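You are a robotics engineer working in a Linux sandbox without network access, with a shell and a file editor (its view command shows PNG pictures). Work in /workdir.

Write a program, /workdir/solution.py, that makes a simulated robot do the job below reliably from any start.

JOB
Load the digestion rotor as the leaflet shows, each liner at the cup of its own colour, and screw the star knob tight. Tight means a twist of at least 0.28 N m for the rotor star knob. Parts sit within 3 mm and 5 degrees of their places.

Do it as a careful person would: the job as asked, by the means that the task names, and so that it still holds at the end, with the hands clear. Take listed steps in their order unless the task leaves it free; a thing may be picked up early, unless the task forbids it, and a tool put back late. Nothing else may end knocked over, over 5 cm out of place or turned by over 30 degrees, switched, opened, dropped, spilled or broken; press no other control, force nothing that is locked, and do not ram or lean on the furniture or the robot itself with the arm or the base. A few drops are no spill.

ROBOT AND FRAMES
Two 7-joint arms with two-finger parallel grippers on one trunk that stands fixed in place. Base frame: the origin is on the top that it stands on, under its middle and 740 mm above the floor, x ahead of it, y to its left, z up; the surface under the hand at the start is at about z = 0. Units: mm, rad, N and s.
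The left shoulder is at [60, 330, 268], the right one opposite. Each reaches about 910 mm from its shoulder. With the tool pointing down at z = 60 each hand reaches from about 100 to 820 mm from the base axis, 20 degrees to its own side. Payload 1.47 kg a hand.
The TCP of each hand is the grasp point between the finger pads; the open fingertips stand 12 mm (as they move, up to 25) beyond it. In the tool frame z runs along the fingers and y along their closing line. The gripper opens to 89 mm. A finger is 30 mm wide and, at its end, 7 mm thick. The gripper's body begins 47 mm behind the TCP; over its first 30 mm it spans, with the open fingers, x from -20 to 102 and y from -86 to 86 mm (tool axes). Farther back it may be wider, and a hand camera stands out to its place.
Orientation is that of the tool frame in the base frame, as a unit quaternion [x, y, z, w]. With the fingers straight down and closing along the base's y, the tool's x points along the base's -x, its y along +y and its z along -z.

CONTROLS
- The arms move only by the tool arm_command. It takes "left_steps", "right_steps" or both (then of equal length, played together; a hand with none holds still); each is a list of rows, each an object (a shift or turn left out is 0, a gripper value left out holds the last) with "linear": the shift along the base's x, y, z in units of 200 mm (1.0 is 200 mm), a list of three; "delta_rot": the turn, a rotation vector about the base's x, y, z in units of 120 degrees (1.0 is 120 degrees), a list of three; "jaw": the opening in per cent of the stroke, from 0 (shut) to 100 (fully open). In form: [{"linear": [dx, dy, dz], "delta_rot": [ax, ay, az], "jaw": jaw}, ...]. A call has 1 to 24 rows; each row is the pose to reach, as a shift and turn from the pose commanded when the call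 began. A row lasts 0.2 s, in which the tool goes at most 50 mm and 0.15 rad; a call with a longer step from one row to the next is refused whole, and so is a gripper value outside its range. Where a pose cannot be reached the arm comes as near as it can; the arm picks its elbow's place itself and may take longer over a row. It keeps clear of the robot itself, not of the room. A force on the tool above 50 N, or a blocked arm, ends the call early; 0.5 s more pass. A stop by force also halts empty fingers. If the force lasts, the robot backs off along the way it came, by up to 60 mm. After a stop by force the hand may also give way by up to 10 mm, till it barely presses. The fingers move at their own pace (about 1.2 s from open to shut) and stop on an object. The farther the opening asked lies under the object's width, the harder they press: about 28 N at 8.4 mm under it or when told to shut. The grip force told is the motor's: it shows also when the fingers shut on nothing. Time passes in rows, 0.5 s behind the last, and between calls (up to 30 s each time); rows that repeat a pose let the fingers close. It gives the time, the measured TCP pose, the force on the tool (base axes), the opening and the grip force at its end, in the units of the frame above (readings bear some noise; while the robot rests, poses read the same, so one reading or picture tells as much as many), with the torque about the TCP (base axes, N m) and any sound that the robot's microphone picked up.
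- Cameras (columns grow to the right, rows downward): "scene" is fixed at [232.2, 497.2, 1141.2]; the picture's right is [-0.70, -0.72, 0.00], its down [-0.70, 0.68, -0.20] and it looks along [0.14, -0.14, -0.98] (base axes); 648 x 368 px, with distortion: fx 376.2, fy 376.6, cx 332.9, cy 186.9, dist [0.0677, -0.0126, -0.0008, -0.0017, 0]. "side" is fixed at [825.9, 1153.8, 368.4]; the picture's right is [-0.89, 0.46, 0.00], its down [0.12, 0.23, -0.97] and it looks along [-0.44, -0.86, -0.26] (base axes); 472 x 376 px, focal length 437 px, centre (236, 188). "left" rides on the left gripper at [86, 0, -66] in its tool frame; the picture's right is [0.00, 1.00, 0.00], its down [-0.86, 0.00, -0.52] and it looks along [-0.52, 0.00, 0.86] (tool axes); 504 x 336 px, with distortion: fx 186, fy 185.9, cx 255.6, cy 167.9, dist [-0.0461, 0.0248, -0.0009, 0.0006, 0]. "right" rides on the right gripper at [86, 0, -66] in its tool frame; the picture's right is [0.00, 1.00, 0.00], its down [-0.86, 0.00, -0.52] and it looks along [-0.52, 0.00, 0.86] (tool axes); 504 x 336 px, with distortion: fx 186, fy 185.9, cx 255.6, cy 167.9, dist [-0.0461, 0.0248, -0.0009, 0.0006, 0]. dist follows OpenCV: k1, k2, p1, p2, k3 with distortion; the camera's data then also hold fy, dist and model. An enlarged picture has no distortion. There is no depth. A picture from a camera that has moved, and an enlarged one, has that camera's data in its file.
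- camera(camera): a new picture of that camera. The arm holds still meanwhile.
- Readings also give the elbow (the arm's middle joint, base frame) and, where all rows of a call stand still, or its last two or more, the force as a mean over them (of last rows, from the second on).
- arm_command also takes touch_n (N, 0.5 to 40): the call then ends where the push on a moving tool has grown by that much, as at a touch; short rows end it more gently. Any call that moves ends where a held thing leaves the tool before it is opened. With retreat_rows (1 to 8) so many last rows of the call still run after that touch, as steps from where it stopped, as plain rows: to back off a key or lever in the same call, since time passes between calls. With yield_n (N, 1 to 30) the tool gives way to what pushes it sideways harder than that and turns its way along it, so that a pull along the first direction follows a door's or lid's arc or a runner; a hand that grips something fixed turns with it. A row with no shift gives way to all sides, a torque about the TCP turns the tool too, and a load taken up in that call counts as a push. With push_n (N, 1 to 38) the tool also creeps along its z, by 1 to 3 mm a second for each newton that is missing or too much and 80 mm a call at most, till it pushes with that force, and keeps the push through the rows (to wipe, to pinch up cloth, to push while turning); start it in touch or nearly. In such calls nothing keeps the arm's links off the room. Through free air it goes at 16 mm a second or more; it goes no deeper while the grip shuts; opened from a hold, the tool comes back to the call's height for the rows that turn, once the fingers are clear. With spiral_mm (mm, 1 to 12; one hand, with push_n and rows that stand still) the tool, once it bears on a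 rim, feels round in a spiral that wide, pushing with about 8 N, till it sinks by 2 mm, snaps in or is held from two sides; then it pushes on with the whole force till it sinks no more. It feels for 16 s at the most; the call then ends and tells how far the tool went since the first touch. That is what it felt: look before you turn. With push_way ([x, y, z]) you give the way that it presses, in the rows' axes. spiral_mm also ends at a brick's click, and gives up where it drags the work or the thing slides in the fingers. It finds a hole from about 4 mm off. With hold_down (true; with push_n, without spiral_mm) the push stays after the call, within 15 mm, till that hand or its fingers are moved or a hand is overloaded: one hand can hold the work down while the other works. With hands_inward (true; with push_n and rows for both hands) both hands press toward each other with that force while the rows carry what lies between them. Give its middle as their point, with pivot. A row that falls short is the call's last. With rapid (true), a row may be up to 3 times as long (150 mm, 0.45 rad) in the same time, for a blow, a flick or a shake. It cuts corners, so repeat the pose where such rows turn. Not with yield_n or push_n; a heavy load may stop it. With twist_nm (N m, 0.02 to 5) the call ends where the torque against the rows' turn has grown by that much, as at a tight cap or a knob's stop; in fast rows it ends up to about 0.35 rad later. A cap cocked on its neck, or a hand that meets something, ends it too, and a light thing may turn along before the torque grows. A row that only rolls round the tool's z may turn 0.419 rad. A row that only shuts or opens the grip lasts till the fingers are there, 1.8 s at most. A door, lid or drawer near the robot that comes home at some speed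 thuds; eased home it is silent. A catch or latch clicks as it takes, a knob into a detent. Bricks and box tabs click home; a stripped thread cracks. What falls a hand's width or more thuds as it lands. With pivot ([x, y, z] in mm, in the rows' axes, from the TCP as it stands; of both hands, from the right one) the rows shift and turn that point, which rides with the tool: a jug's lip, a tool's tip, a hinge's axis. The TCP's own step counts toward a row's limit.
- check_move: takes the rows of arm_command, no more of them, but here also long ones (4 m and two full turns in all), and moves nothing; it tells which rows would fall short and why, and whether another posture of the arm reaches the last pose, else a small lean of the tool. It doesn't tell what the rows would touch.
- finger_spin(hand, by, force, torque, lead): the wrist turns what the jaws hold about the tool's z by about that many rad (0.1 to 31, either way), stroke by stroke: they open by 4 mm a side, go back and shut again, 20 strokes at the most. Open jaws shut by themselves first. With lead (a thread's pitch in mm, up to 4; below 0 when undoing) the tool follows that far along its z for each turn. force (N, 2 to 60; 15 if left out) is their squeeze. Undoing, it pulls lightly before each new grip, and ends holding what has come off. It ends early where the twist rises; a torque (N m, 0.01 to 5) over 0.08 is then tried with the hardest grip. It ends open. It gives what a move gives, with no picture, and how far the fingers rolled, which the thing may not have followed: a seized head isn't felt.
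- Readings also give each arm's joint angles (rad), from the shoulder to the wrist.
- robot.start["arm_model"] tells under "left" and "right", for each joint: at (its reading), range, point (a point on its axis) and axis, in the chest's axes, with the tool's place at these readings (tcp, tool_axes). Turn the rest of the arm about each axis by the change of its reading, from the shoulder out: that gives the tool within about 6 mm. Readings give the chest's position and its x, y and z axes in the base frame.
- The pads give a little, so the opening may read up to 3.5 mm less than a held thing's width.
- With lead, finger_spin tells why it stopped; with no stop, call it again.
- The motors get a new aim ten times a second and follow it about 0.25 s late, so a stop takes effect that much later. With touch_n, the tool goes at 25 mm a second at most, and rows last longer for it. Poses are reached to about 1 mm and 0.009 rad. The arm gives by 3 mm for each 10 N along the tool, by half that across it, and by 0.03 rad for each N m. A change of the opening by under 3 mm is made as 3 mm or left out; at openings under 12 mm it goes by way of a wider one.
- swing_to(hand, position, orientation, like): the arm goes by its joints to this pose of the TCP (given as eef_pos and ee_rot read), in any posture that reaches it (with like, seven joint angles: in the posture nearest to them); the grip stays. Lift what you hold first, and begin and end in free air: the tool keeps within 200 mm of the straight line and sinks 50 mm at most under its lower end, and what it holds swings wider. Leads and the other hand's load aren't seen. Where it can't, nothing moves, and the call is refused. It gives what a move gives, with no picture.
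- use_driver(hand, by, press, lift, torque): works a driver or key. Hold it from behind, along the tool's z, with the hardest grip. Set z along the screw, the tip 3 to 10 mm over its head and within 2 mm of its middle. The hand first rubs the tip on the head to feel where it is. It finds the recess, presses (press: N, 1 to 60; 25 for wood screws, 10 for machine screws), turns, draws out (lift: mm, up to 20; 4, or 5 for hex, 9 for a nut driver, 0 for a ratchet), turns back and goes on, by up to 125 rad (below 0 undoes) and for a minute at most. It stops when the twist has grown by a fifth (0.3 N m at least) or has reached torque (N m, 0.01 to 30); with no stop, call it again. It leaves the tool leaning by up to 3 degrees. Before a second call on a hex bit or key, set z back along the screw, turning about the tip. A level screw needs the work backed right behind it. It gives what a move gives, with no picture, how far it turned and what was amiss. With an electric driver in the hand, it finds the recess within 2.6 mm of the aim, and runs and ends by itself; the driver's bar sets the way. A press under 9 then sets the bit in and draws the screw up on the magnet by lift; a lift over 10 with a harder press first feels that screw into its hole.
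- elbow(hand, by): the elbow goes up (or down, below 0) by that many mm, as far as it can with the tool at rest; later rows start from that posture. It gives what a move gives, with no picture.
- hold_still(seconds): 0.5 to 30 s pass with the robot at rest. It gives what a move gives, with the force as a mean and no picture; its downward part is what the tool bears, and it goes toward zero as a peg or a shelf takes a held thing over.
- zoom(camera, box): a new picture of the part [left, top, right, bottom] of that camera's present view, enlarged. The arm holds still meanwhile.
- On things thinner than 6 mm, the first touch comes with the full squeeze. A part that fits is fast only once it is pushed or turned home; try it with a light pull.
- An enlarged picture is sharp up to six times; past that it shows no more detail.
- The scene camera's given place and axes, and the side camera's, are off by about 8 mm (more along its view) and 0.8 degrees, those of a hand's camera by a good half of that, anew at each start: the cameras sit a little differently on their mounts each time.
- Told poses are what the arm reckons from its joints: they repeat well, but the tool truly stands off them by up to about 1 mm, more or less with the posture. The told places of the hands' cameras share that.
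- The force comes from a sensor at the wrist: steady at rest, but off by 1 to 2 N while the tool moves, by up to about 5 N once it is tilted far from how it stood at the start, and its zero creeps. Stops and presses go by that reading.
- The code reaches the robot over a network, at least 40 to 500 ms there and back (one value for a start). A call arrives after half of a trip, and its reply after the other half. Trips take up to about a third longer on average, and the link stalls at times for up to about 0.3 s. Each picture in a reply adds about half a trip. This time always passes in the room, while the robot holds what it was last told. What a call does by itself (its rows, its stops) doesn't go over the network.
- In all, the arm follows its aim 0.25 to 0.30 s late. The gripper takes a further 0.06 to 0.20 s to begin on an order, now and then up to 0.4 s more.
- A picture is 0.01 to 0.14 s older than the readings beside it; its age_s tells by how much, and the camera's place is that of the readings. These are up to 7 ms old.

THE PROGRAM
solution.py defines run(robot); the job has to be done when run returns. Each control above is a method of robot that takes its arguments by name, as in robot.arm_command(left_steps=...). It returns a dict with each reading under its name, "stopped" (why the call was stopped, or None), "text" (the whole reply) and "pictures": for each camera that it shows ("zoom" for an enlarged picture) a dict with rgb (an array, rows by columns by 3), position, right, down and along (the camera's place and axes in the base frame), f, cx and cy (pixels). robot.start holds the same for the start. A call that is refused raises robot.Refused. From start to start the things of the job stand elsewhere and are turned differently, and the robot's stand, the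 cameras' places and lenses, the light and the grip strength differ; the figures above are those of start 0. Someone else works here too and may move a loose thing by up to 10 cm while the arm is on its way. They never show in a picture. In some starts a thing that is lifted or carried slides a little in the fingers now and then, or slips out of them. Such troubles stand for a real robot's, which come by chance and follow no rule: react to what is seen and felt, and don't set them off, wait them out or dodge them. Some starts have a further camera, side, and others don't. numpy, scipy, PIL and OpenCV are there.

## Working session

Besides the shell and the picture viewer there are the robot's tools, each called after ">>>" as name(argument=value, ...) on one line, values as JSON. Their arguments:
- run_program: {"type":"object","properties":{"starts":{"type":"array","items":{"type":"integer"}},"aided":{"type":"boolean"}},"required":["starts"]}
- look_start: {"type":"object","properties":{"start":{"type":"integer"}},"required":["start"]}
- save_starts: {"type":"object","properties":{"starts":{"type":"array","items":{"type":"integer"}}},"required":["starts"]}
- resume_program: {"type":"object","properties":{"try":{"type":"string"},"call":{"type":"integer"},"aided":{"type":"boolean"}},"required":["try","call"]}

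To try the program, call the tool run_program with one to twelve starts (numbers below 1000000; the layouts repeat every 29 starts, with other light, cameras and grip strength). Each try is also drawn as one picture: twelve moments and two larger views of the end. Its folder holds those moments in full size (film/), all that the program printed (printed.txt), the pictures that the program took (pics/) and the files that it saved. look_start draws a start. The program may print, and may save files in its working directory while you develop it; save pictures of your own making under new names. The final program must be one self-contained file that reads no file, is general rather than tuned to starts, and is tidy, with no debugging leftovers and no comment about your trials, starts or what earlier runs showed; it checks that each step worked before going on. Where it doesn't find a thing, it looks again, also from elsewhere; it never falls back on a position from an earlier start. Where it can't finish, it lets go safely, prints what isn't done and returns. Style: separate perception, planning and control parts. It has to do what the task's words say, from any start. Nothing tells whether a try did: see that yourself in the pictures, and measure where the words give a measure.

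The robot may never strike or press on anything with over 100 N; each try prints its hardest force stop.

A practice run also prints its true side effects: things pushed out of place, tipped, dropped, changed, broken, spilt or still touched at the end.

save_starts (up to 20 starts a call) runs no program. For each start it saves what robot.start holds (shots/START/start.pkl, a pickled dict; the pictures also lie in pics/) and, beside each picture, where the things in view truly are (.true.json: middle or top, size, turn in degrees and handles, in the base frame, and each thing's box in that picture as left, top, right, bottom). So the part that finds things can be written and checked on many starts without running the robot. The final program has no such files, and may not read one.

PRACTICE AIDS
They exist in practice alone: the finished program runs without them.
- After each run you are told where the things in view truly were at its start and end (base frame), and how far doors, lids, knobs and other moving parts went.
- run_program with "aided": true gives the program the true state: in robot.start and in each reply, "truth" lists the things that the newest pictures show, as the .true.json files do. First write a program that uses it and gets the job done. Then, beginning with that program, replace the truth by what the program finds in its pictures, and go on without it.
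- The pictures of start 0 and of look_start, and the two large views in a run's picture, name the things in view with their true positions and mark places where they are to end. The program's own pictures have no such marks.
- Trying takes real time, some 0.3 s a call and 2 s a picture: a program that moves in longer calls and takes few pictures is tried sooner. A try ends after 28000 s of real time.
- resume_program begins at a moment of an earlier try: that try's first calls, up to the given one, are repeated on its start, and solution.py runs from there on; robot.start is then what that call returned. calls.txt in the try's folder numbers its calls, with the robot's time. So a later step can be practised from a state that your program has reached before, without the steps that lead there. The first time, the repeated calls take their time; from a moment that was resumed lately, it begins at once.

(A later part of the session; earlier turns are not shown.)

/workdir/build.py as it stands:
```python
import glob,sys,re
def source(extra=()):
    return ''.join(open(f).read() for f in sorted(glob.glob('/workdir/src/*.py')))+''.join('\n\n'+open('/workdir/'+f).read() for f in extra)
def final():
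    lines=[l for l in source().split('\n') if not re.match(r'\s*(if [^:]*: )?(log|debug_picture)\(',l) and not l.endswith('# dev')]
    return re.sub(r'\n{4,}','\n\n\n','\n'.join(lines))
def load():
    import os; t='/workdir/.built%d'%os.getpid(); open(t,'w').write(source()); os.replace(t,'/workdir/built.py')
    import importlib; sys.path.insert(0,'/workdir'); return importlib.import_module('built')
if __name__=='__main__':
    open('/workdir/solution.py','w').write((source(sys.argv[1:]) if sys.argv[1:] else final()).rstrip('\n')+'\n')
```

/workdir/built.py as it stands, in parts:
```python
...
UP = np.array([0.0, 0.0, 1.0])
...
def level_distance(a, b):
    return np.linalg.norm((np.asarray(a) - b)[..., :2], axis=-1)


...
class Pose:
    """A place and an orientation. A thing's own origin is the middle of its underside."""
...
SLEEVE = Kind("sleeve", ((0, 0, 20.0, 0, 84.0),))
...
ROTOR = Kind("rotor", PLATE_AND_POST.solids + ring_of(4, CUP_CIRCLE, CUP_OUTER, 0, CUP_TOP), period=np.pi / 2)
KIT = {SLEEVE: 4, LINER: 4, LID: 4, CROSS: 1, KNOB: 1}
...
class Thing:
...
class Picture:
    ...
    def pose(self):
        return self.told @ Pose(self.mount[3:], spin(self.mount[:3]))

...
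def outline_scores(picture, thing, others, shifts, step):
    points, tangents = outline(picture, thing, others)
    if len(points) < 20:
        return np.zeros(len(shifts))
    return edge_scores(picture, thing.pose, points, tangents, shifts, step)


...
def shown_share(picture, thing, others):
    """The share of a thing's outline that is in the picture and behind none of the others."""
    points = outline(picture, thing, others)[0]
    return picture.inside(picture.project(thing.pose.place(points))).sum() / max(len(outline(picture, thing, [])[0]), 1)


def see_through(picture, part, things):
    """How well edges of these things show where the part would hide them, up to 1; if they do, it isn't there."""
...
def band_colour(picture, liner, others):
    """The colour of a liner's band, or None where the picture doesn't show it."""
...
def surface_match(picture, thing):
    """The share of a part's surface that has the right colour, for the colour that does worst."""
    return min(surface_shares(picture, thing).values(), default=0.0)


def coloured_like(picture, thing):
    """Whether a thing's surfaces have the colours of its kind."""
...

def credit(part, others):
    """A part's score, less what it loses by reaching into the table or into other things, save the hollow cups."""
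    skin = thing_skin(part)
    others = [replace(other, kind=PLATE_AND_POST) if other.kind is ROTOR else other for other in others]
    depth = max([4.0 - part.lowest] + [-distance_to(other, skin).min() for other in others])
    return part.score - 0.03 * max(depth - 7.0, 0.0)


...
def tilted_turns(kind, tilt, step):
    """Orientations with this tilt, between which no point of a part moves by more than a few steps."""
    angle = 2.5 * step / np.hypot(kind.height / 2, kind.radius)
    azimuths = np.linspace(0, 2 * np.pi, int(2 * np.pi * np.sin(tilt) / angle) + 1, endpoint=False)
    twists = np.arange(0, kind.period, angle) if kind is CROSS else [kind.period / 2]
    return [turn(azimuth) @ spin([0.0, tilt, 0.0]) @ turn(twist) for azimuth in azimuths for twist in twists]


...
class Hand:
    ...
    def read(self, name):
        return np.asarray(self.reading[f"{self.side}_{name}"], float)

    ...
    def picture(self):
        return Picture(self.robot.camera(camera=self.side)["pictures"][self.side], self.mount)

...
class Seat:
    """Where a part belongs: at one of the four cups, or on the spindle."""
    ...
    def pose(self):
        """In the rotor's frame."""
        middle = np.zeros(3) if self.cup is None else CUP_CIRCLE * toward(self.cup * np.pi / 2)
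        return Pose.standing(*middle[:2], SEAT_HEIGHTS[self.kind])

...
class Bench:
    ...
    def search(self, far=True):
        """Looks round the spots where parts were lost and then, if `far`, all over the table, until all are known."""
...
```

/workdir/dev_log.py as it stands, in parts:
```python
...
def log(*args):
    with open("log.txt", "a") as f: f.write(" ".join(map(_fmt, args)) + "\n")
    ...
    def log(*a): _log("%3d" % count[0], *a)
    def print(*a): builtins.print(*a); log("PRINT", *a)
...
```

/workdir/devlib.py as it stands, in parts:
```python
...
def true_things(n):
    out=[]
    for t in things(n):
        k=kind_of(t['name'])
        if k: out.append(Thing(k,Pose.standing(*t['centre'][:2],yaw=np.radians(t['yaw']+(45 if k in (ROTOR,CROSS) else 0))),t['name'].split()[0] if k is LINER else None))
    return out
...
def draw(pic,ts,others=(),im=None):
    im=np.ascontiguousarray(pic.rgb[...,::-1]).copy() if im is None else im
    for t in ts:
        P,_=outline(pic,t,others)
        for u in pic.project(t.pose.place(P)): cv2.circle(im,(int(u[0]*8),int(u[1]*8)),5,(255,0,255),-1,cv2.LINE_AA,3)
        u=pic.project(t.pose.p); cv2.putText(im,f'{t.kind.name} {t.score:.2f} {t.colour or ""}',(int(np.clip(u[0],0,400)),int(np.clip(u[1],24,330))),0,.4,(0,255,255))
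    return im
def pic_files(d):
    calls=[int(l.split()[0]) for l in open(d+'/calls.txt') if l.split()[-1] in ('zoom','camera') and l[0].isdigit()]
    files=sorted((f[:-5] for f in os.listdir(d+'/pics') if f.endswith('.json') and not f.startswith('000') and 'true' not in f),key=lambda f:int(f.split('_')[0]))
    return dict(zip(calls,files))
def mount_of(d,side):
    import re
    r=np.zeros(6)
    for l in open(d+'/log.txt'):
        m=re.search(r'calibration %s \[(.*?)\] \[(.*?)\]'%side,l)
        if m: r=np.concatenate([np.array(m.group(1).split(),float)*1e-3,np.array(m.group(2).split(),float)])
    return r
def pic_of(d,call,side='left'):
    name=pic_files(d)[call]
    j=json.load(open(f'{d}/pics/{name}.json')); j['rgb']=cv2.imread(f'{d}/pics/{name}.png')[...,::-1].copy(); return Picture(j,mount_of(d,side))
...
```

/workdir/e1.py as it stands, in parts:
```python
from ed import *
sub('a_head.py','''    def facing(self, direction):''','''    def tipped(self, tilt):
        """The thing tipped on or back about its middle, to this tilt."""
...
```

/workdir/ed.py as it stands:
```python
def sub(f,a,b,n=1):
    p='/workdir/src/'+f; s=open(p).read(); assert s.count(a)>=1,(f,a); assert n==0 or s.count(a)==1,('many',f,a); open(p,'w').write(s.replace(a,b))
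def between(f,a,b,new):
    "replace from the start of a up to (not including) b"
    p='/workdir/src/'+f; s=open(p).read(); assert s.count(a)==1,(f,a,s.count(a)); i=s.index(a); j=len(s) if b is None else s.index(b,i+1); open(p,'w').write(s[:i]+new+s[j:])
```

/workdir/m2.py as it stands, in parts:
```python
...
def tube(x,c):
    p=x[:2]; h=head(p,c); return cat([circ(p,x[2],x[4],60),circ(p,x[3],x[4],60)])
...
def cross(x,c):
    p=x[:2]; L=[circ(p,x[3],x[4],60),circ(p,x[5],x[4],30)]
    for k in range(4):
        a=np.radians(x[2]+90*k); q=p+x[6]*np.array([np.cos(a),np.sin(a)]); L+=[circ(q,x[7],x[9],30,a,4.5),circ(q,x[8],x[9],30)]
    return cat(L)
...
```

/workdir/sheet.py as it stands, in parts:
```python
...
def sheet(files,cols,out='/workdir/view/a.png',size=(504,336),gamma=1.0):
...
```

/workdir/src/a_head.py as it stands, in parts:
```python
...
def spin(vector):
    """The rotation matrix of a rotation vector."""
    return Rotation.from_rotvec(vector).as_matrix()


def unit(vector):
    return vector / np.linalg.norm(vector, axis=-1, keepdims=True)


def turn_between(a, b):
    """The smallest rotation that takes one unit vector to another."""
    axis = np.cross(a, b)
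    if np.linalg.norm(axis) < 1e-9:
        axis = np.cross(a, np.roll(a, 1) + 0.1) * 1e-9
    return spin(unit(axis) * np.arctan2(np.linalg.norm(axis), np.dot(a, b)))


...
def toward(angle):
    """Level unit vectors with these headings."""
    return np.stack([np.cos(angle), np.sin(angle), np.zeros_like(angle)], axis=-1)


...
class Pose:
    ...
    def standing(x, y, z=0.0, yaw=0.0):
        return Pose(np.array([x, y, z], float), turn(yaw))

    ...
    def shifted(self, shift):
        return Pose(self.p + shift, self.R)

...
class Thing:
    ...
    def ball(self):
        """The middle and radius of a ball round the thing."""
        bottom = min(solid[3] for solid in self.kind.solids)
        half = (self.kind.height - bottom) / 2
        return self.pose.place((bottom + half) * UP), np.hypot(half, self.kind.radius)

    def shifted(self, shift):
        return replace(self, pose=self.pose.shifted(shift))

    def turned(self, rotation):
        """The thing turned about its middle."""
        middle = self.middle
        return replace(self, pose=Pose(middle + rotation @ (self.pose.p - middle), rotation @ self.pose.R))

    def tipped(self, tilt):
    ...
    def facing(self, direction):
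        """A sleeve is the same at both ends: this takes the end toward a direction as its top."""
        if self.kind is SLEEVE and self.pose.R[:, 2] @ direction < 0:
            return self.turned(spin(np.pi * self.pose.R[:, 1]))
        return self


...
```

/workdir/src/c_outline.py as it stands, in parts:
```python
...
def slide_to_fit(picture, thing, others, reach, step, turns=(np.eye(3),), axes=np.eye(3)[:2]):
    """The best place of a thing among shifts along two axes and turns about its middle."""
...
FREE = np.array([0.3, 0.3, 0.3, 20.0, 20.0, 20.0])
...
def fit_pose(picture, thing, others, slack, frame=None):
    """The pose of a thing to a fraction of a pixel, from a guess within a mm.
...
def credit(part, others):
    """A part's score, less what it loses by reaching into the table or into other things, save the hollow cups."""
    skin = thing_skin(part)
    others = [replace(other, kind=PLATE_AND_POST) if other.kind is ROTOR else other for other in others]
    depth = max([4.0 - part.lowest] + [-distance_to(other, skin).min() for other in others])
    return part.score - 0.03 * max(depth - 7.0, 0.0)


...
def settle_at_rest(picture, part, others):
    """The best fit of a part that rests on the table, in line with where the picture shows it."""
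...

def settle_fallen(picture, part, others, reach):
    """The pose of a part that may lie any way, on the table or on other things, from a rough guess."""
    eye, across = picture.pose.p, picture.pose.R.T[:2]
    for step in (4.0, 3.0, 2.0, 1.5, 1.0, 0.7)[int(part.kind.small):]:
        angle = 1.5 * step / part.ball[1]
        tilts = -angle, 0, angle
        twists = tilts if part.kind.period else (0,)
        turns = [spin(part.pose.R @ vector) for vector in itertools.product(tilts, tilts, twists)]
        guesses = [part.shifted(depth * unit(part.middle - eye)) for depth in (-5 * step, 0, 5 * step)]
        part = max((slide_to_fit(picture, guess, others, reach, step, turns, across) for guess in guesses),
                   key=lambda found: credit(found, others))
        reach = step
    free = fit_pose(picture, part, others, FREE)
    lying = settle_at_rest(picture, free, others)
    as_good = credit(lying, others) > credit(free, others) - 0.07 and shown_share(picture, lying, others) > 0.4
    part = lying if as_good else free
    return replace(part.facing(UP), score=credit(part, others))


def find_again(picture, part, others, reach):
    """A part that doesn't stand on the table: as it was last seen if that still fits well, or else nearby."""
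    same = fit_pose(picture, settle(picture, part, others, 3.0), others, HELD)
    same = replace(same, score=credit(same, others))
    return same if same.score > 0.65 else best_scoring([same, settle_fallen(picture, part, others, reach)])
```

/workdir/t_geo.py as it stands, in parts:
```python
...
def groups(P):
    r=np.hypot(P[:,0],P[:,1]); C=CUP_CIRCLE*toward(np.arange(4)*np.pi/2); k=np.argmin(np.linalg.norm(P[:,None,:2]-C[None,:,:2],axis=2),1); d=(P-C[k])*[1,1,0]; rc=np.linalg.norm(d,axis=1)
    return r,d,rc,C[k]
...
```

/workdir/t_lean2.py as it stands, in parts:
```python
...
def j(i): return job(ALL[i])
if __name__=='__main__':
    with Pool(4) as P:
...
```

```bash
cd /workdir && python3 - <<'E'
from ed import *
between('c_outline.py','''    eye, across = picture.pose.p, picture.pose.R.T[:2]
    for step in (4.0, 3.0''','''    lying = settle_at_rest(picture, free, others)''','''    eye, across = picture.pose.p, picture.pose.R.T[:2]

    def narrowed(part, reach):
        for step in (4.0, 3.0, 2.0, 1.5, 1.0, 0.7)[int(part.kind.small):]:
            angle = 1.5 * step / part.ball[1]
            tilts = -angle, 0, angle
            twists = tilts if part.kind.period else (0,)
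            turns = [spin(part.pose.R @ vector) for vector in itertools.product(tilts, tilts, twists)]
            guesses = [part.shifted(depth * unit(part.middle - eye)) for depth in (-5 * step, 0, 5 * step)]
            part = max((slide_to_fit(picture, guess, others, reach, step, turns, across) for guess in guesses),
                       key=lambda found: credit(found, others))
            reach = step
        return fit_pose(picture, part, others, FREE)

    free = narrowed(part, reach)
    if part.kind.long and free.score < 0.85:   # a tube looks much the same leaning toward the camera or away from it
        axis, ray = free.pose.R[:, 2], unit(free.middle - eye)
        mirrored = free.turned(turn_between(axis, axis - 2 * (axis @ ray) * ray))
        free = max(free, narrowed(mirrored, reach), key=lambda found: credit(found, others))
''')
E
grep -n "def settle_fallen" -A30 src/c_outline.py | tail -12; sed -i 's/Pool(4)/Pool(2)/' t_lean2.py; time python3 t_lean2.py | cut -c1-120
```

```text
511-        mirrored = free.turned(turn_between(axis, axis - 2 * (axis @ ray) * ray))
512-        free = max(free, narrowed(mirrored, reach), key=lambda found: credit(found, others))
513-    lying = settle_at_rest(picture, free, others)
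514-    as_good = credit(lying, others) > credit(free, others) - 0.07 and shown_share(picture, lying, others) > 0.4
515-    part = lying if as_good else free
516-    return replace(part.facing(UP), score=credit(part, others))
517-
518-
519-def find_again(picture, part, others, reach):
520-    """A part that doesn't stand on the table: as it was last seen if that still fits well, or else nearby."""
521-    same = fit_pose(picture, settle(picture, part, others, 3.0), others, HELD)
522-    same = replace(same, score=credit(same, others))
runs/074_start333 103
   119 hint [  2.  -4. -14.]  90 0.61 -> err [1. 1. 6.]  26 score 0.72 ADMIT see 0.21 0.9s
   152 hint [  2.   4. -14.]  90 0.70 -> err [ 3.  2. -5.]  47 score 0.58  see 0.32 0.9s
   152 hint [  2.   4. -14.]  90 0.67 -> err [ 5.  2. -4.]  34 score 0.60 ADMIT see 0.28 0.9s
runs/074_start333 214
   229 hint [  1.   0. -14.]  90 0.66 -> err [  5.   6. -29.]  31 score 0.64 ADMIT see 0.00 0.9s
   246 hint [  5.   0. -14.]  90 0.52 -> err [ 13.  -6. -44.] 125 score 0.42  see 0.25 0.8s
   246 hint [  1.  -4. -14.]  90 0.41 -> err [ 12.   0. -44.]  55 score 0.42  see 0.12 0.8s
   246 hint [-19.  36. -14.]  90 0.32 -> err [ -5.  38. -44.]  66 score 0.27  see 0.00 0.8s
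   246 hint [-95. -32. -14.]  90 0.31 -> err [-71. -63. -31.] 103 score 0.09  see 0.88 0.7s
   246 hint [ 13.   8. -24.]  30 0.67 -> err [ 0. -1. -0.]   3 score 0.89 ADMIT see 0.10 0.5s
   269 hint [  1.   0. -14.]  90 0.45 -> err [ 13.  -5. -44.] 125 score 0.39  see 0.32 0.8s
   269 hint [  5.  -4. -14.]  90 0.45 -> err [ 11.  -4. -44.]  55 score 0.38  see 0.26 0.9s
   269 hint [-19.  36. -14.]  90 0.38 -> err [ -4.  38. -44.]  65 score 0.41  see 0.00 0.8s
   269 hint [-19.  36. -14.]  90 0.35 -> err [ -4.  38. -44.]  65 score 0.33  see 0.00 0.9s
   269 hint [ 13.   8. -24.]  30 0.64 -> err [ 0. -0.  0.]   3 score 0.91 ADMIT see 0.16 0.5s
runs/074_start335 110
   125 hint [ 25. -70. -44.]  90 0.70 -> err [ 23. -70. -44.]  61 score 0.75 ADMIT see 0.00 0.9s
runs/074_start335 255
   270 hint [  4.   1. -14.]  90 0.62 -> err [ 2. -1.  0.]  41 score 0.61 ADMIT see 0.33 0.8s
   285 hint [  4.  -3. -14.]  90 0.51 -> err [ 10.  -7. -44.]  57 score 0.41  see 0.12 0.9s
   285 hint [  4.  -3. -14.]  90 0.49 -> err [ 10.  -7. -44.]  57 score 0.37  see 0.11 0.9s
   285 hint [ 24.  -7. -44.]  90 0.27 -> err [  4.  -3. -18.] 117 score 0.44  see 0.27 0.9s
   285 hint [-116.  -43.  -14.]  90 0.26 -> err [-116.  -57.  -49.] 102 score 0.51  see 0.00 0.8s
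   285 hint [ 12.   5. -24.]  30 0.71 -> err [ 3. -1. -4.]   6 score 0.79 ADMIT see 0.07 1.1s
   297 hint [  0.   1. -14.]  90 0.56 -> err [ -2.  -2. -44.]  54 score 0.34  see 0.18 0.9s
   297 hint [  0.   1. -14.]  90 0.54 -> err [ -2.   2. -44.]  54 score 0.38  see 0.11 0.9s
   297 hint [ -4.  13. -44.]  90 0.35 -> err [  2.   2. -18.]  50 score 0.42  see 0.29 0.8s
   297 hint [ -4.  13. -44.]  90 0.34 -> err [ -1.   2. -44.]  54 score 0.38  see 0.13 0.9s
   297 hint [  4.   9. -24.]  30 0.68 -> err [ 2.  0. -3.]   6 score 0.80 ADMIT see 0.09 1.0s
runs/074_start337 103
   118 hint [  2.  -2. -14.]  90 0.31 -> err [-13.  -3.   2.] 123 score 0.47  see 0.19 0.8s
   118 hint [  6.  -2. -14.]  90 0.29 -> err [  1.   0. -44.]  54 score 0.44  see 0.05 0.8s
   118 hint [-26.  22. -14.]  90 0.29 -> err [-27.  19. -24.] 105 score 0.19  see 0.51 0.8s
   118 hint [-26.  22. -14.]  90 0.28 -> err [-27.  19. -44.]  70 score 0.16  see 0.54 0.8s
   118 hint [-18.  18. -24.]  30 0.63 -> err [-17.   1.  -9.]  30 score 0.69 ADMIT see 0.10 0.9s
runs/074_start337 182
   200 hint [-30.  20. -14.]  90 0.42 -> err [-25.  20. -44.]  68 score 0.29  see 0.53 0.9s
   200 hint [-30.  20. -14.]  90 0.40 -> err [-26.  22. -44.] 115 score 0.28  see 0.54 0.8s
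   200 hint [  2.  12. -14.]  90 0.37 -> err [  2.   5. -30.] 123 score 0.49  see 0.11 0.9s
   200 hint [  2.  12. -14.]  90 0.33 -> err [  2.   1. -44.]  54 score 0.44  see 0.09 0.9s
   200 hint [ -6.  16. -24.]   0 0.79 -> err [ -3.  21. -22.]  36 score 0.61 ADMIT see 0.05 0.9s
   212 hint [ -2.  -0. -14.]  90 0.65 -> err [-0. -1. -8.]  51 score 0.55  see 0.27 0.9s
   212 hint [ -2.  -0. -14.]  90 0.64 -> err [ 0. -1. -8.]  43 score 0.56  see 0.29 0.9s
   212 hint [-18.   4. -44.]  90 0.31 -> err [ -3.   1. -12.]  48 score 0.53  see 0.15 0.8s
   212 hint [-18.   4. -44.]  90 0.30 -> err [-0. -1. -9.]  44 score 0.54  see 0.29 0.8s
   212 hint [-10.   8. -24.]  30 0.63 -> err [ 1.  0. -1.]   4 score 0.94 ADMIT see 0.02 0.5s
runs/074_start340 109
   125 hint [  3.   3. -14.]  90 0.68 -> err [ -2.   5. -15.]  35 score 0.60  see 0.20 0.8s
   125 hint [  3.   3. -14.]  90 0.64 -> err [ -2.   4. -11.]  31 score 0.61 ADMIT see 0.20 0.8s
runs/074_start340 243
   258 hint [  2.   0. -14.]  90 0.69 -> err [  1.  -3. -14.]  35 score 0.61 ADMIT see 0.26 0.8s
real	1m46.626s
user	3m24.901s
sys	0m0.325s
```

```bash
cd /workdir && python3 - <<'E'
from ed import *
between('c_outline.py','''    def narrowed(part, reach):''','''    lying = settle_at_rest(picture, free, others)''','''    def best_of(part, turns, reach, step, depths):
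        guesses = [part.shifted(depth * unit(part.middle - eye)) for depth in depths]
        return max((slide_to_fit(picture, guess, others, reach, step, turns, across) for guess in guesses),
                   key=lambda found: credit(found, others))

    def narrowed(part, reach, steps):
        for step in steps:
            angle = 1.5 * step / part.ball[1]
            tilts = -angle, 0, angle
            twists = tilts if part.kind.period else (0,)
            turns = [spin(part.pose.R @ vector) for vector in itertools.product(tilts, tilts, twists)]
            part, reach = best_of(part, turns, reach, step, (-5 * step, 0, 5 * step)), step
        return fit_pose(picture, part, others, FREE)

    steps = 4.0, 3.0, 2.0, 1.5, 1.0, 0.7
    free = narrowed(part, reach, steps[int(part.kind.small):])
    if part.kind.long and free.score < 0.85:   # a tube's sides fit nearly as well at any slant toward the camera
        hinge = unit(np.cross(free.pose.R[:, 2], free.middle - eye))
        slants = [spin(slant * hinge) for slant in np.linspace(-1.05, 1.05, 17)]
        other = narrowed(best_of(free, slants, 18.0, 2.0, (-30, -15, 0, 15, 30)), 2.0, steps[2:])
        free = max(free, other, key=lambda found: credit(found, others))
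''')
E
time python3 t_lean2.py | cut -c1-120
```

```text
runs/074_start333 103
   119 hint [  2.  -4. -14.]  90 0.61 -> err [ 1.  1. -2.]   5 score 0.94 ADMIT see 0.08 1.1s
   152 hint [  2.   4. -14.]  90 0.70 -> err [ 1.  1. -3.]   5 score 0.95 ADMIT see 0.07 1.1s
runs/074_start333 214
   229 hint [  1.   0. -14.]  90 0.66 -> err [ 1. -1. -1.]   3 score 0.90 ADMIT see 0.05 1.2s
   246 hint [  5.   0. -14.]  90 0.52 -> err [ 0. -1.  0.]   3 score 0.90 ADMIT see 0.15 1.1s
   269 hint [  1.   0. -14.]  90 0.45 -> err [ 0. -0. -0.]   3 score 0.91 ADMIT see 0.16 1.2s
runs/074_start335 110
   125 hint [ 25. -70. -44.]  90 0.70 -> err [ 23. -70. -44.]  62 score 0.74 ADMIT see 0.00 1.2s
runs/074_start335 255
   270 hint [  4.   1. -14.]  90 0.62 -> err [ 3. -0. -4.]   7 score 0.81 ADMIT see 0.10 1.1s
   285 hint [  4.  -3. -14.]  90 0.51 -> err [ 1. -1.  1.]   8 score 0.73 ADMIT see 0.19 1.2s
   297 hint [  0.   1. -14.]  90 0.56 -> err [ 2.  0. -3.]   6 score 0.81 ADMIT see 0.09 1.1s
runs/074_start337 103
   118 hint [  2.  -2. -14.]  90 0.31 -> err [ 1. -2. -1.]   3 score 0.96 ADMIT see 0.00 1.1s
runs/074_start337 182
   200 hint [-30.  20. -14.]  90 0.42 -> err [-49.  25.  -6.]  28 score 0.66 ADMIT see 0.97 1.0s
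   212 hint [ -2.  -0. -14.]  90 0.65 -> err [ 1.  0. -2.]   4 score 0.95 ADMIT see 0.02 1.0s
runs/074_start340 109
   125 hint [  3.   3. -14.]  90 0.68 -> err [ 0.  2. -3.]   4 score 0.86 ADMIT see 0.04 1.1s
runs/074_start340 243
   258 hint [  2.   0. -14.]  90 0.69 -> err [-0.  0. -3.]   4 score 0.97 ADMIT see 0.06 1.1s
real	1m34.775s
user	3m3.399s
sys	0m0.239s
```

```bash
cd /workdir && cat droplib.py | head -60; head -40 t_fall2.py; grep -l "found \(sleeve\|liner\) .* 9[0-9]\.[0-9]* 0\.[6-9]" runs/0[5-7]*/log.txt | wc -l; df -h /workdir | tail -1
```

```text
from devlib import *
def load_drops(d):
    D=pickle.load(open(d+'/drops.pkl','rb'))
    def pic(k):
        p=Picture.__new__(Picture); p.rgb=k['rgb']; p.told=Pose(*k['told']); p.focal=k['focal']; p.centre=k['centre']; p.dist=k['dist']; p.size=k['size']; p.mount=D['mount']; p._maps={}; return p
    for s in D['shots']: s['wide']=pic(s['wide']); s['zoom']=pic(s['zoom']); s['tool']=Pose(*s['tool'])
    D['rotor']=Thing(ROTOR,Pose.standing(*D['rotor'][0][:2],yaw=D['rotor'][1])); D['leaflet']=Pose.standing(*D['leaflet'][0][:2],yaw=D['leaflet'][1])
    D['loose']=[Thing({k.name:k for k in KIT}[n],Pose.standing(*p[:2]),c) for n,p,c in D['loose']]
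    return D
from droplib import *
import sys,time
ims=[]
for n,kind,target,k in ((1,SLEEVE,(434,339,20),0),(3,LINER,(319,171,52),0),(3,LINER,(319,171,52),1)):
    D=load_drops(f'runs/020_start{n}')
    T=[t for t in D['truth'] if kind_of(t['name']) in KIT and (t['tilt']>3 or t['foot_top_z'][0]>2)]
    known=[D['rotor']]+[Thing(kind_of(t['name']),Pose.standing(*t['centre'][:2],yaw=np.radians(t['yaw']+45))) for t in D['truth'] if kind_of(t['name']) in KIT and t not in T]
    room=Room(known+MAST,D['leaflet'],6.); c=np.array(target,float)
    s=[s for s in D['shots'] if s['zoom'].inside(s['zoom'].project(c),30)][k]; p=s['zoom']; eye=p.pose.p
    could=lambda m:(room.distance(m,30.)>5)&~hidden(m,eye,room.things)&(room.behind_leaflet(np.linspace(m,eye,12)).min(0)>-6)
    H=find_fallen(p,kind,s['spot'],240,RESTS[kind],could)
    print(could(c[None]),level_distance(c,s['spot']),[(h.middle.round().tolist(),round(h.score,2),round(surface_match(p,h),2)) for h in H[:6]])
    for h in H[:4]:
        f=settle_freely(p,h,room.things,8.); print('   ',f.middle,f.score,shown_share(p,f,room.things),surface_match(p,f))
17
/dev/vda        252G   14G   68G  17% /
```

```bash
cd /workdir && cat > t_reg.py <<'E'
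from devlib import *
import re,sys,importlib.util,time
from multiprocessing import Pool
import built
src=open('src_bak16/c_outline.py').read()
ns=dict(built.__dict__); exec(src[src.index('def credit'):],ns); old_settle=ns['settle_fallen']
KINDS={k.name:k for k in KIT}
def cases(d):
    n=int(d.split('start')[-1]); T=true_things(n%29); R=[t for t in T if t.kind is ROTOR][0]
    loose=[t for t in T if t.kind is not ROTOR]; seated={}; side='left'; files=pic_files(d); out=[]; last=None
    lines=[l.rstrip() for l in open(d+'/log.txt') if l.split() and l.split()[0].isdigit()]
    for i,l in enumerate(lines):
        w=l.split(); c=int(w[0])
        if len(w)<3: continue
        if w[1]=='arrived': side=w[2]
        if w[1]=='pick': last=np.array(re.search(r'\[(.*?)\]',l).group(1).split(),float)
        if w[1]=='gripped' and last is not None: loose=[t for t in loose if level_distance(t.pose.p,last)>15]
        if m:=re.search(r'seated (\w+) at the (\w+) cup',l):
            seated[m.groups()]=Thing(KINDS[m.group(1)],R.pose@Seat(KINDS[m.group(1)],["green","blue","red","yellow"].index(m.group(2))).pose)
        if w[1]=='fallen?' and w[2] in('sleeve','liner') and c+1 in files and any(x.split()[:2]==[str(c+1),'found'] for x in lines[i:i+4]):
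            mid=np.array(re.search(r'\[(.*?)\]',l).group(1).split(),float); tilt=float(l.split(']')[1].split()[0])
            out.append(dict(d=d,c=c+1,side=side,kind=w[2],mid=mid,tilt=tilt,others=[R,*seated.values(),*loose],known=[*seated.values(),*loose]))
    return out
C=[]
for d in sorted(glob.glob('runs/0[4-7]*_start*')):
    if os.path.exists(d+'/log.txt') and not d.startswith(('runs/072','runs/074')):
        try: C+=cases(d)[:14]
        except Exception as e: print(d,e)
def job(i):
    e=C[i]; k=KINDS[e['kind']]; p=pic_of(e['d'],e['c'],e['side'])
    g=[Thing(k,Pose(e['mid']-R@(k.height/2*UP),R)) for R in tilted_turns(k,np.radians(e['tilt']),4.)]
    h=max(g,key=lambda t:outline_scores(p,t,[],np.zeros((1,3)),4.)[0]*(0.1+surface_match(p,t)))
    r=[]
    for f in (old_settle,settle_fallen):
        s=f(p,h,e['others'],8.)
        ok=s.score>.6 and shown_share(p,s,e['others'])>.5 and see_through(p,s,e['others'])<.85 and coloured_like(p,s) and all(np.linalg.norm(s.middle-o.middle)>24 for o in e['known']) and (k is SLEEVE or band_colour(p,s,e['others']) is not None)
        r.append((ok,s))
    return i,[(bool(ok),s.middle,s.pose.R,s.score,s.pose.p) for ok,s in r]
if __name__=='__main__':
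    print(len(C)); ims=[]; n=[0,0,0]
    with Pool(2) as P:
        for i,(a,b) in P.imap(job,range(len(C))):
            n[0]+=a[0]; n[1]+=b[0]
            if a[0]!=b[0] or a[0] and np.linalg.norm(a[1]-b[1])>3:
                e=C[i]; print(e['d'],e['c'],e['kind'],*[(x[0],x[1].round(),round(np.degrees(np.arccos(x[2][2,2]))),round(x[3],2)) for x in (a,b)])
                ims.append(draw(pic_of(e['d'],e['c'],e['side']),[Thing(KINDS[e['kind']],Pose(b[4],b[2]),score=b[3])],e['others']))
    print(n)
    if ims: sheet(ims[:20],4,size=(378,252))
E
time python3 t_reg.py 2>&1 | sed 's/array//g' | cut -c1-200
```

```text
runs/040_start140 list index out of range
runs/052_start169 list index out of range
runs/058_start227 list index out of range
runs/066_start319 'NoneType' object has no attribute 'group'
runs/070_start343 list index out of range
117
/workdir/t_reg.py:45: RuntimeWarning: invalid value encountered in arccos
  e=C[i]; print(e['d'],e['c'],e['kind'],*[(x[0],x[1].round(),round(np.degrees(np.arccos(x[2][2,2]))),round(x[3],2)) for x in (a,b)])
runs/065_start299 113 sleeve (False, ([374., 271.,  20.]), 90, np.float64(0.36)) (True, ([388., 273.,  46.]), 21, 0.78)
runs/065_start299 114 sleeve (False, ([374., 271.,  20.]), 90, np.float64(0.39)) (True, ([390., 271.,  46.]), 24, 0.78)
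runs/065_start299 115 sleeve (False, ([339., 256., 103.]), 67, 0.55) (True, ([390., 271.,  47.]), 24, 0.81)
runs/065_start299 116 sleeve (False, ([389., 251.,  20.]), 90, 0.32) (True, ([387., 277.,  47.]), 24, 0.78)
runs/070_start337 147 sleeve (False, ([425., 159.,  72.]), 85, 0.53) (True, ([430., 164.,  63.]), 36, 0.95)
runs/070_start337 148 sleeve (False, ([429., 161.,  63.]), 88, 0.4) (True, ([430., 164.,  63.]), 36, 0.94)
runs/070_start337 149 sleeve (False, ([450., 175.,  20.]), 90, np.float64(0.2)) (True, ([430., 164.,  63.]), 36, 0.95)
runs/070_start337 151 sleeve (True, ([425., 160.,  73.]), 38, np.float64(0.76)) (True, ([430., 164.,  63.]), 36, 0.96)
runs/073_start337 18 sleeve (False, ([348., 155.,  43.]), 49, np.float64(0.55)) (True, ([330., 133.,  42.]), 0, 0.91)
Traceback (most recent call last):
  File "/workdir/t_reg.py", line 45, in <module>
    e=C[i]; print(e['d'],e['c'],e['kind'],*[(x[0],x[1].round(),round(np.degrees(np.arccos(x[2][2,2]))),round(x[3],2)) for x in (a,b)])
                                                               ~~~~~^^^^^^^^^^^^^^^^^^^^^^^^^^^^^^^^^^
ValueError: cannot convert float NaN to integer
real	1m25.543s
user	2m46.990s
sys	0m0.784s
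```

```bash
cd /workdir && sed -i "s/('runs\/072','runs\/074')/('runs\/072','runs\/073','runs\/074','runs\/067','runs\/068')/; s/np.arccos(x\[2\]\[2,2\])/np.arccos(min(x[2][2,2],1))/" t_reg.py && python3 t_reg.py 2>&1 | sed 's/array//g' | cut -c1-200; grep -n "found sleeve\|lost at\|review fallen\|PRINT" runs/065_start299/log.txt | tail -22 | cut -c1-140
```

```text
runs/040_start140 list index out of range
runs/052_start169 list index out of range
runs/058_start227 list index out of range
runs/066_start319 'NoneType' object has no attribute 'group'
runs/070_start343 list index out of range
103
runs/065_start299 113 sleeve (False, ([374., 271.,  20.]), 90, np.float64(0.36)) (True, ([388., 273.,  46.]), 21, 0.78)
runs/065_start299 114 sleeve (False, ([374., 271.,  20.]), 90, np.float64(0.39)) (True, ([390., 271.,  46.]), 24, 0.78)
runs/065_start299 115 sleeve (False, ([339., 256., 103.]), 67, 0.55) (True, ([390., 271.,  47.]), 24, 0.81)
runs/065_start299 116 sleeve (False, ([389., 251.,  20.]), 90, 0.32) (True, ([387., 277.,  47.]), 24, 0.78)
runs/070_start337 147 sleeve (False, ([425., 159.,  72.]), 85, 0.53) (True, ([430., 164.,  63.]), 36, 0.95)
runs/070_start337 148 sleeve (False, ([429., 161.,  63.]), 88, 0.4) (True, ([430., 164.,  63.]), 36, 0.94)
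runs/070_start337 149 sleeve (False, ([450., 175.,  20.]), 90, np.float64(0.2)) (True, ([430., 164.,  63.]), 36, 0.95)
runs/070_start337 151 sleeve (True, ([425., 160.,  73.]), 38, np.float64(0.76)) (True, ([430., 164.,  63.]), 36, 0.96)
[36, 43, 0]
59: 52 PRINT sleeve at the yellow cup: a move was stopped: stopped in row 5 (left hand): the held thing left the tool; the commanded pose is
60: 52 lost at [659.58 364.4  119.11] 30.00
61: 55 found sleeve [658.14 370.29  41.88] 0.00 0.96 None True True 
100: 92 PRINT sleeve at the red cup: a move was stopped: stopped in row 12 (left hand): the held thing left the tool; the commanded pose is 
101: 92 lost at [321.69 261.46 182.03] 30.40
127:107 PRINT sleeve at the red cup: the part is not in its seat
132:113 found sleeve [372.73 272.53  20.  ] 90.00 0.42 None True True 0.00
135:114 found sleeve [368.22 269.44  31.88] 72.21 0.30 None True True 0.79
138:115 found sleeve [339.09 255.89 102.7 ] 66.74 0.55 None False True 0.83
141:116 found sleeve [387.55 252.15  20.  ] 90.00 0.31 None False True 0.00
144:117 found sleeve [368.88 264.73  55.03] 0.10 0.94 None True True 0.00
150:121 review fallen sleeve [368.7  265.5   56.28] [-0.18  0.76  1.25] 0.25 0.96
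190:160 PRINT sleeve at the red cup: a move was stopped: stopped in row 7 (left hand): the held thing left the tool; the commanded pose is n
191:160 lost at [320.52 260.76  71.86] 30.00
287:246 PRINT liner at the red cup: a move was stopped: stopped in row 10 (left hand): the held thing left the tool; the commanded pose is n
288:246 lost at [293.4   98.25 221.26] 22.00
301:258 review fallen liner [236.24 -22.18  18.87] [ 0.56 -1.03  2.87] 90.46 0.84
306:262 review fallen liner [235.13 -21.66  18.03] [-1.11  0.52 -0.85] 90.59 0.87
314:267 review fallen liner [236.82 -22.22  16.37] [ 1.69 -0.56 -1.66] 89.04 0.95
347:303 PRINT liner at the red cup: the part has slid in the fingers
528:467 PRINT lid at the blue cup: the part is no longer where it was
704:675 PRINT The rotor is loaded and the knob tightened to 0.45 N m.
```

View /workdir/view/a.png

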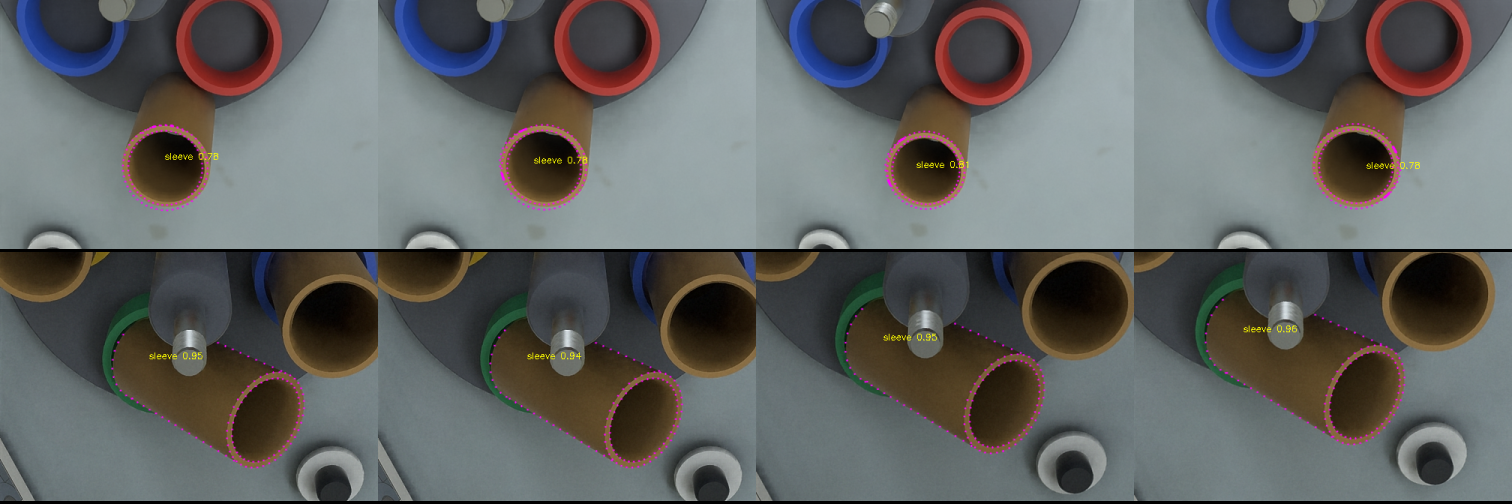

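```bash
cd /workdir && python3 - <<'E'
from ed import *
sub('a_head.py','''    def turned(self, rotation):
        """The thing turned about its middle."""
        middle = self.middle
        return replace(self, pose=Pose(middle + rotation @ (self.pose.p - middle), rotation @ self.pose.R))
''','''    def turned(self, rotation, pivot=None):
        """The thing turned about a pivot, or else about its middle."""
        pivot = self.middle if pivot is None else pivot
        return replace(self, pose=Pose(pivot + rotation @ (self.pose.p - pivot), rotation @ self.pose.R))
''')
between('c_outline.py','''def settle_fallen(''','''def find_again(''','''def at_depths(part, eye, depths):
    """A part moved along the line of sight by each of these distances."""
    return [part.shifted(depth * unit(part.middle - eye)) for depth in depths]


def look_alikes(tube, eye):
    """Poses of a tube that share most of its outline, and how far aside they may lie.

    Its sides fit at any slant toward the camera; seen end on, its near rim fits whichever way the far end swings.
    """
    axis, ray = tube.pose.R[:, 2], unit(tube.middle - eye)
    if abs(axis @ ray) > 0.93:
        rim, angles = tube.top if axis @ ray < 0 else tube.pose.p, np.linspace(-0.6, 0.6, 13)
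        return [tube.turned(spin(tube.pose.R @ [a, b, 0]), rim) for a in angles for b in angles], 2.0
    slanted = [tube.turned(spin(slant * unit(np.cross(axis, ray)))) for slant in np.linspace(-1.05, 1.05, 17)]
    return [guess for part in slanted for guess in at_depths(part, eye, range(-30, 31, 15))], 18.0


def settle_fallen(picture, part, others, reach):
    """The pose of a part that may lie any way, on the table or on other things, from a rough guess."""
    eye, across = picture.pose.p, picture.pose.R.T[:2]

    def best_of(guesses, reach, step, turns=(np.eye(3),)):
        return max((slide_to_fit(picture, guess, others, reach, step, turns, across) for guess in guesses),
                   key=lambda found: credit(found, others))

    def narrowed(part, reach, steps):
        for step in steps:
            angle = 1.5 * step / part.ball[1]
            tilts = -angle, 0, angle
            twists = tilts if part.kind.period else (0,)
            turns = [spin(part.pose.R @ vector) for vector in itertools.product(tilts, tilts, twists)]
            part, reach = best_of(at_depths(part, eye, (-5 * step, 0, 5 * step)), reach, step, turns), step
        return fit_pose(picture, part, others, FREE)

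    steps = 4.0, 3.0, 2.0, 1.5, 1.0, 0.7
    free = narrowed(part, reach, steps[int(part.kind.small):])
    for _ in range(2):
        if part.kind.long and free.score < 0.88:
            other = narrowed(best_of(*look_alikes(free, eye), 2.0), 2.0, steps[2:])
            free = max(free, other, key=lambda found: credit(found, others))
    lying = settle_at_rest(picture, free, others)
    as_good = credit(lying, others) > credit(free, others) - 0.07 and shown_share(picture, lying, others) > 0.4
    part = lying if as_good else free
    return replace(part.facing(UP), score=credit(part, others))


''')
E
time python3 t_reg.py 2>&1 | sed 's/array//g' | cut -c1-200;  python3 t_lean2.py | cut -c1-120
```

```text
runs/040_start140 list index out of range
runs/052_start169 list index out of range
runs/058_start227 list index out of range
runs/066_start319 'NoneType' object has no attribute 'group'
runs/070_start343 list index out of range
103
runs/065_start295 70 sleeve (True, ([364., 216.,  20.]), 90, 0.63) (True, ([361., 216.,  27.]), 74, np.float64(0.87))
runs/065_start299 113 sleeve (False, ([374., 271.,  20.]), 90, np.float64(0.36)) (True, ([388., 273.,  46.]), 21, 0.78)
runs/065_start299 114 sleeve (False, ([374., 271.,  20.]), 90, np.float64(0.39)) (True, ([390., 271.,  46.]), 24, 0.78)
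runs/065_start299 115 sleeve (False, ([339., 256., 103.]), 67, 0.55) (True, ([369., 265.,  55.]), 0, 0.89)
runs/065_start299 116 sleeve (False, ([389., 251.,  20.]), 90, 0.32) (True, ([387., 277.,  47.]), 24, 0.78)
runs/070_start337 147 sleeve (False, ([425., 159.,  72.]), 85, 0.53) (True, ([430., 164.,  63.]), 36, 0.95)
runs/070_start337 148 sleeve (False, ([429., 161.,  63.]), 88, 0.4) (True, ([430., 164.,  63.]), 36, 0.94)
runs/070_start337 149 sleeve (False, ([450., 175.,  20.]), 90, np.float64(0.2)) (True, ([430., 164.,  63.]), 36, 0.95)
runs/070_start337 151 sleeve (True, ([425., 160.,  73.]), 38, np.float64(0.76)) (True, ([430., 164.,  63.]), 36, 0.96)
[36, 43, 0]
runs/074_start333 103
   119 hint [  2.  -4. -14.]  90 0.61 -> err [ 1.  1. -2.]   5 score 0.94 ADMIT see 0.08 1.0s
   152 hint [  2.   4. -14.]  90 0.70 -> err [ 1.  1. -3.]   5 score 0.95 ADMIT see 0.07 1.2s
runs/074_start333 214
   229 hint [  1.   0. -14.]  90 0.66 -> err [ 1. -1. -1.]   3 score 0.90 ADMIT see 0.05 1.0s
   246 hint [  5.   0. -14.]  90 0.52 -> err [ 0. -1.  0.]   3 score 0.90 ADMIT see 0.15 1.1s
   269 hint [  1.   0. -14.]  90 0.45 -> err [ 0. -0. -0.]   3 score 0.91 ADMIT see 0.16 1.1s
runs/074_start335 110
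   125 hint [ 25. -70. -44.]  90 0.70 -> err [ 23. -70. -44.]  62 score 0.74 ADMIT see 0.00 1.8s
runs/074_start335 255
   270 hint [  4.   1. -14.]  90 0.62 -> err [ 3. -0. -4.]   7 score 0.81 ADMIT see 0.10 1.7s
   285 hint [  4.  -3. -14.]  90 0.51 -> err [ 3. -1. -3.]   6 score 0.79 ADMIT see 0.07 1.7s
   297 hint [  0.   1. -14.]  90 0.56 -> err [ 2.  0. -3.]   6 score 0.81 ADMIT see 0.09 1.7s
runs/074_start337 103
   118 hint [  2.  -2. -14.]  90 0.31 -> err [ 1. -2. -1.]   3 score 0.96 ADMIT see 0.00 1.1s
runs/074_start337 182
   200 hint [-30.  20. -14.]  90 0.42 -> err [-25.  20. -44.]  68 score 0.29  see 0.53 1.5s
   200 hint [-30.  20. -14.]  90 0.40 -> err [-58.  28. -10.]  37 score 0.97 ADMIT see 0.00 1.6s
   212 hint [ -2.  -0. -14.]  90 0.65 -> err [ 1.  0. -2.]   4 score 0.95 ADMIT see 0.02 1.1s
runs/074_start340 109
   125 hint [  3.   3. -14.]  90 0.68 -> err [ 0.  2. -3.]   4 score 0.86 ADMIT see 0.04 1.8s
runs/074_start340 243
   258 hint [  2.   0. -14.]  90 0.69 -> err [-0.  0. -3.]   4 score 0.97 ADMIT see 0.06 1.1s
real	1m51.022s
user	3m37.381s
sys	0m0.843s
```

```bash
cd /workdir && cat > t_end.py <<'E'
from t_reg import *
for e in [e for e in C if 'start299' in e['d'] and e['c'] in (113,114,116)]:
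    k=SLEEVE; p=pic_of(e['d'],e['c'],e['side']); eye=p.pose.p; across=p.pose.R.T[:2]
    g=[Thing(k,Pose(e['mid']-R@(k.height/2*UP),R)) for R in tilted_turns(k,np.radians(e['tilt']),4.)]
    h=max(g,key=lambda t:outline_scores(p,t,[],np.zeros((1,3)),4.)[0]*(0.1+surface_match(p,t)))
    s=settle_fallen(p,h,e['others'],8.)
    t=fit_pose(p,Thing(k,Pose.standing(368.8,265,13.5)),e['others'],FREE)
    print(s.middle,s.top,s.score,'true',t.top,t.score,np.linalg.norm(s.top-eye),np.linalg.norm(t.top-eye),s.pose.R[:,2]@unit(s.middle-eye))
    for n,step,reach,depths in ((13,2.,2.,(0,)),(21,2.,2.,(0,)),(21,1.5,1.5,(0,)),(13,2.,2.,(-10,0,10)),(13,3.,3.,(-10,0,10))):
        t0=time.time(); angles=np.linspace(-.6,.6,n)
        G=[slide_to_fit(p,q,e['others'],reach,step,axes=across) for a in angles for b in angles for q in at_depths(s.turned(spin(s.pose.R@[a,b,0]),s.top),eye,depths)]
        G.sort(key=lambda q:-q.score)
        print('  ',n,step,depths,[(round(np.degrees(q.pose.tilt)),round(q.score,2)) for q in G[:6]],'best near truth',max(q.score for q in G if q.pose.tilt<0.08),'%.1fs'%(time.time()-t0))
E
python3 t_end.py 2>&1 | grep -v "^runs"
```

```text
[387.84 272.57  46.37] [373.96 266.87  85.6 ] 0.7776205070060963 true [368.86 264.74  96.84] 0.9230080255997694 338.6182528582003 326.09936751319435 -0.998534361489425
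   13 2.0 (0,) [(21, 0.96), (23, 0.95), (28, 0.94), (3, 0.94), (8, 0.92), (4, 0.91)] best near truth 0.9360529978843062 0.4s
   21 2.0 (0,) [(21, 0.96), (24, 0.94), (1, 0.94), (28, 0.94), (28, 0.94), (23, 0.94)] best near truth 0.9418797447050958 0.9s
   21 1.5 (0,) [(1, 0.94), (21, 0.94), (3, 0.93), (24, 0.93), (7, 0.92), (4, 0.92)] best near truth 0.9423430361802233 0.9s
   13 2.0 (-10, 0, 10) [(21, 0.96), (21, 0.96), (23, 0.96), (28, 0.96), (23, 0.95), (8, 0.95)] best near truth 0.9360529978843062 1.0s
   13 3.0 (-10, 0, 10) [(21, 0.95), (21, 0.95), (8, 0.95), (21, 0.95), (3, 0.95), (23, 0.94)] best near truth 0.9457101068596538 1.1s
[390.17 271.35  46.5 ] [373.79 267.19  84.95] 0.7811124596786095 true [368.89 264.76  96.88] 0.9246546656067656 339.30070357922347 326.17318820206646 -0.9975871635791516
   13 2.0 (0,) [(24, 0.97), (1, 0.95), (7, 0.94), (5, 0.93), (19, 0.9), (26, 0.9)] best near truth 0.9471773154894192 0.4s
   21 2.0 (0,) [(21, 0.97), (24, 0.97), (21, 0.96), (27, 0.95), (3, 0.95), (4, 0.94)] best near truth 0.9510373223062316 0.9s
   21 1.5 (0,) [(21, 0.96), (24, 0.95), (0, 0.95), (21, 0.95), (4, 0.95), (3, 0.94)] best near truth 0.9542456523289243 0.9s
   13 2.0 (-10, 0, 10) [(24, 0.97), (24, 0.96), (1, 0.96), (1, 0.95), (24, 0.94), (7, 0.94)] best near truth 0.9568904131360123 1.1s
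   13 3.0 (-10, 0, 10) [(24, 0.96), (24, 0.95), (24, 0.94), (5, 0.94), (5, 0.93), (1, 0.93)] best near truth 0.9312124672863035 1.1s
[387.27 276.76  46.51] [373.28 266.71  84.81] 0.7796926698989378 true [368.86 264.74  96.95] 0.9270269902554149 339.1511508061631 326.0994174381302 -0.9977494601223179
   13 2.0 (0,) [(24, 0.96), (22, 0.96), (6, 0.94), (2, 0.93), (7, 0.9), (12, 0.89)] best near truth 0.9312818642710885 0.4s
   21 2.0 (0,) [(27, 0.97), (24, 0.96), (2, 0.95), (21, 0.95), (1, 0.95), (7, 0.94)] best near truth 0.9541146228532301 0.9s
   21 1.5 (0,) [(24, 0.96), (27, 0.96), (2, 0.95), (1, 0.94), (5, 0.93), (7, 0.93)] best near truth 0.94929199122173 1.0s
   13 2.0 (-10, 0, 10) [(22, 0.97), (24, 0.97), (24, 0.96), (22, 0.96), (6, 0.94), (6, 0.94)] best near truth 0.9362989603052361 1.1s
   13 3.0 (-10, 0, 10) [(22, 0.96), (22, 0.95), (22, 0.93), (6, 0.93), (2, 0.93), (6, 0.93)] best near truth 0.9283088744833858 1.1s
```

```bash
cd /workdir && python3 - <<'E'
from ed import *
sub('c_outline.py','''        rim, angles = tube.top if axis @ ray < 0 else tube.pose.p, np.linspace(-0.6, 0.6, 13)
        return [tube.turned(spin(tube.pose.R @ [a, b, 0]), rim) for a in angles for b in angles], 2.0
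''','''        rim = tube.top if axis @ ray < 0 else tube.pose.p
        swings = [swing * tube.pose.R @ toward(way) for swing in np.arange(0.22, 0.7, 0.08) for way in np.arange(32) / 5]
        return [tube.turned(spin(swing), rim) for swing in swings], 2.0
''')
E
awk 'length>120' src/c_outline.py; time python3 t_reg.py 2>&1 | sed 's/array//g' | cut -c1-200
```

```text
        swings = [swing * tube.pose.R @ toward(way) for swing in np.arange(0.22, 0.7, 0.08) for way in np.arange(32) / 5]
runs/040_start140 list index out of range
runs/052_start169 list index out of range
runs/058_start227 list index out of range
runs/066_start319 'NoneType' object has no attribute 'group'
runs/070_start343 list index out of range
103
runs/065_start295 70 sleeve (True, ([364., 216.,  20.]), 90, 0.63) (True, ([361., 216.,  27.]), 74, np.float64(0.87))
runs/065_start299 113 sleeve (False, ([374., 271.,  20.]), 90, np.float64(0.36)) (True, ([369., 265.,  55.]), 0, 0.9)
runs/065_start299 114 sleeve (False, ([374., 271.,  20.]), 90, np.float64(0.39)) (True, ([369., 265.,  55.]), 0, 0.91)
runs/065_start299 115 sleeve (False, ([339., 256., 103.]), 67, 0.55) (True, ([369., 265.,  55.]), 0, 0.9)
runs/065_start299 116 sleeve (False, ([389., 251.,  20.]), 90, 0.32) (True, ([369., 265.,  55.]), 0, 0.89)
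runs/070_start337 147 sleeve (False, ([425., 159.,  72.]), 85, 0.53) (True, ([430., 164.,  63.]), 36, 0.95)
runs/070_start337 148 sleeve (False, ([429., 161.,  63.]), 88, 0.4) (True, ([430., 164.,  63.]), 36, 0.94)
runs/070_start337 149 sleeve (False, ([450., 175.,  20.]), 90, np.float64(0.2)) (True, ([430., 164.,  63.]), 36, 0.95)
runs/070_start337 151 sleeve (True, ([425., 160.,  73.]), 38, np.float64(0.76)) (True, ([430., 164.,  63.]), 36, 0.96)
[36, 43, 0]
real	1m53.182s
user	3m41.529s
sys	0m0.741s
```

```bash
cd /workdir && python3 - <<'E'
from ed import *
sub('c_outline.py','''        rim = tube.top if axis @ ray < 0 else tube.pose.p
        swings = [swing * tube.pose.R @ toward(way) for swing in np.arange(0.22, 0.7, 0.08) for way in np.arange(32) / 5]
        return [tube.turned(spin(swing), rim) for swing in swings], 2.0
''','''        rim, hinges = tube.top if axis @ ray < 0 else tube.pose.p, toward(np.arange(32) * np.pi / 16) @ tube.pose.R.T
        return [tube.turned(spin(swing * hinge), rim) for swing in np.arange(0.22, 0.7, 0.08) for hinge in hinges], 2.0
''')
E
python3 build.py; awk 'length>120' solution.py; python3 lint.py; python3 build.py dev_log.py dev_lean.py
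```

```text
unused []
undefined []
```

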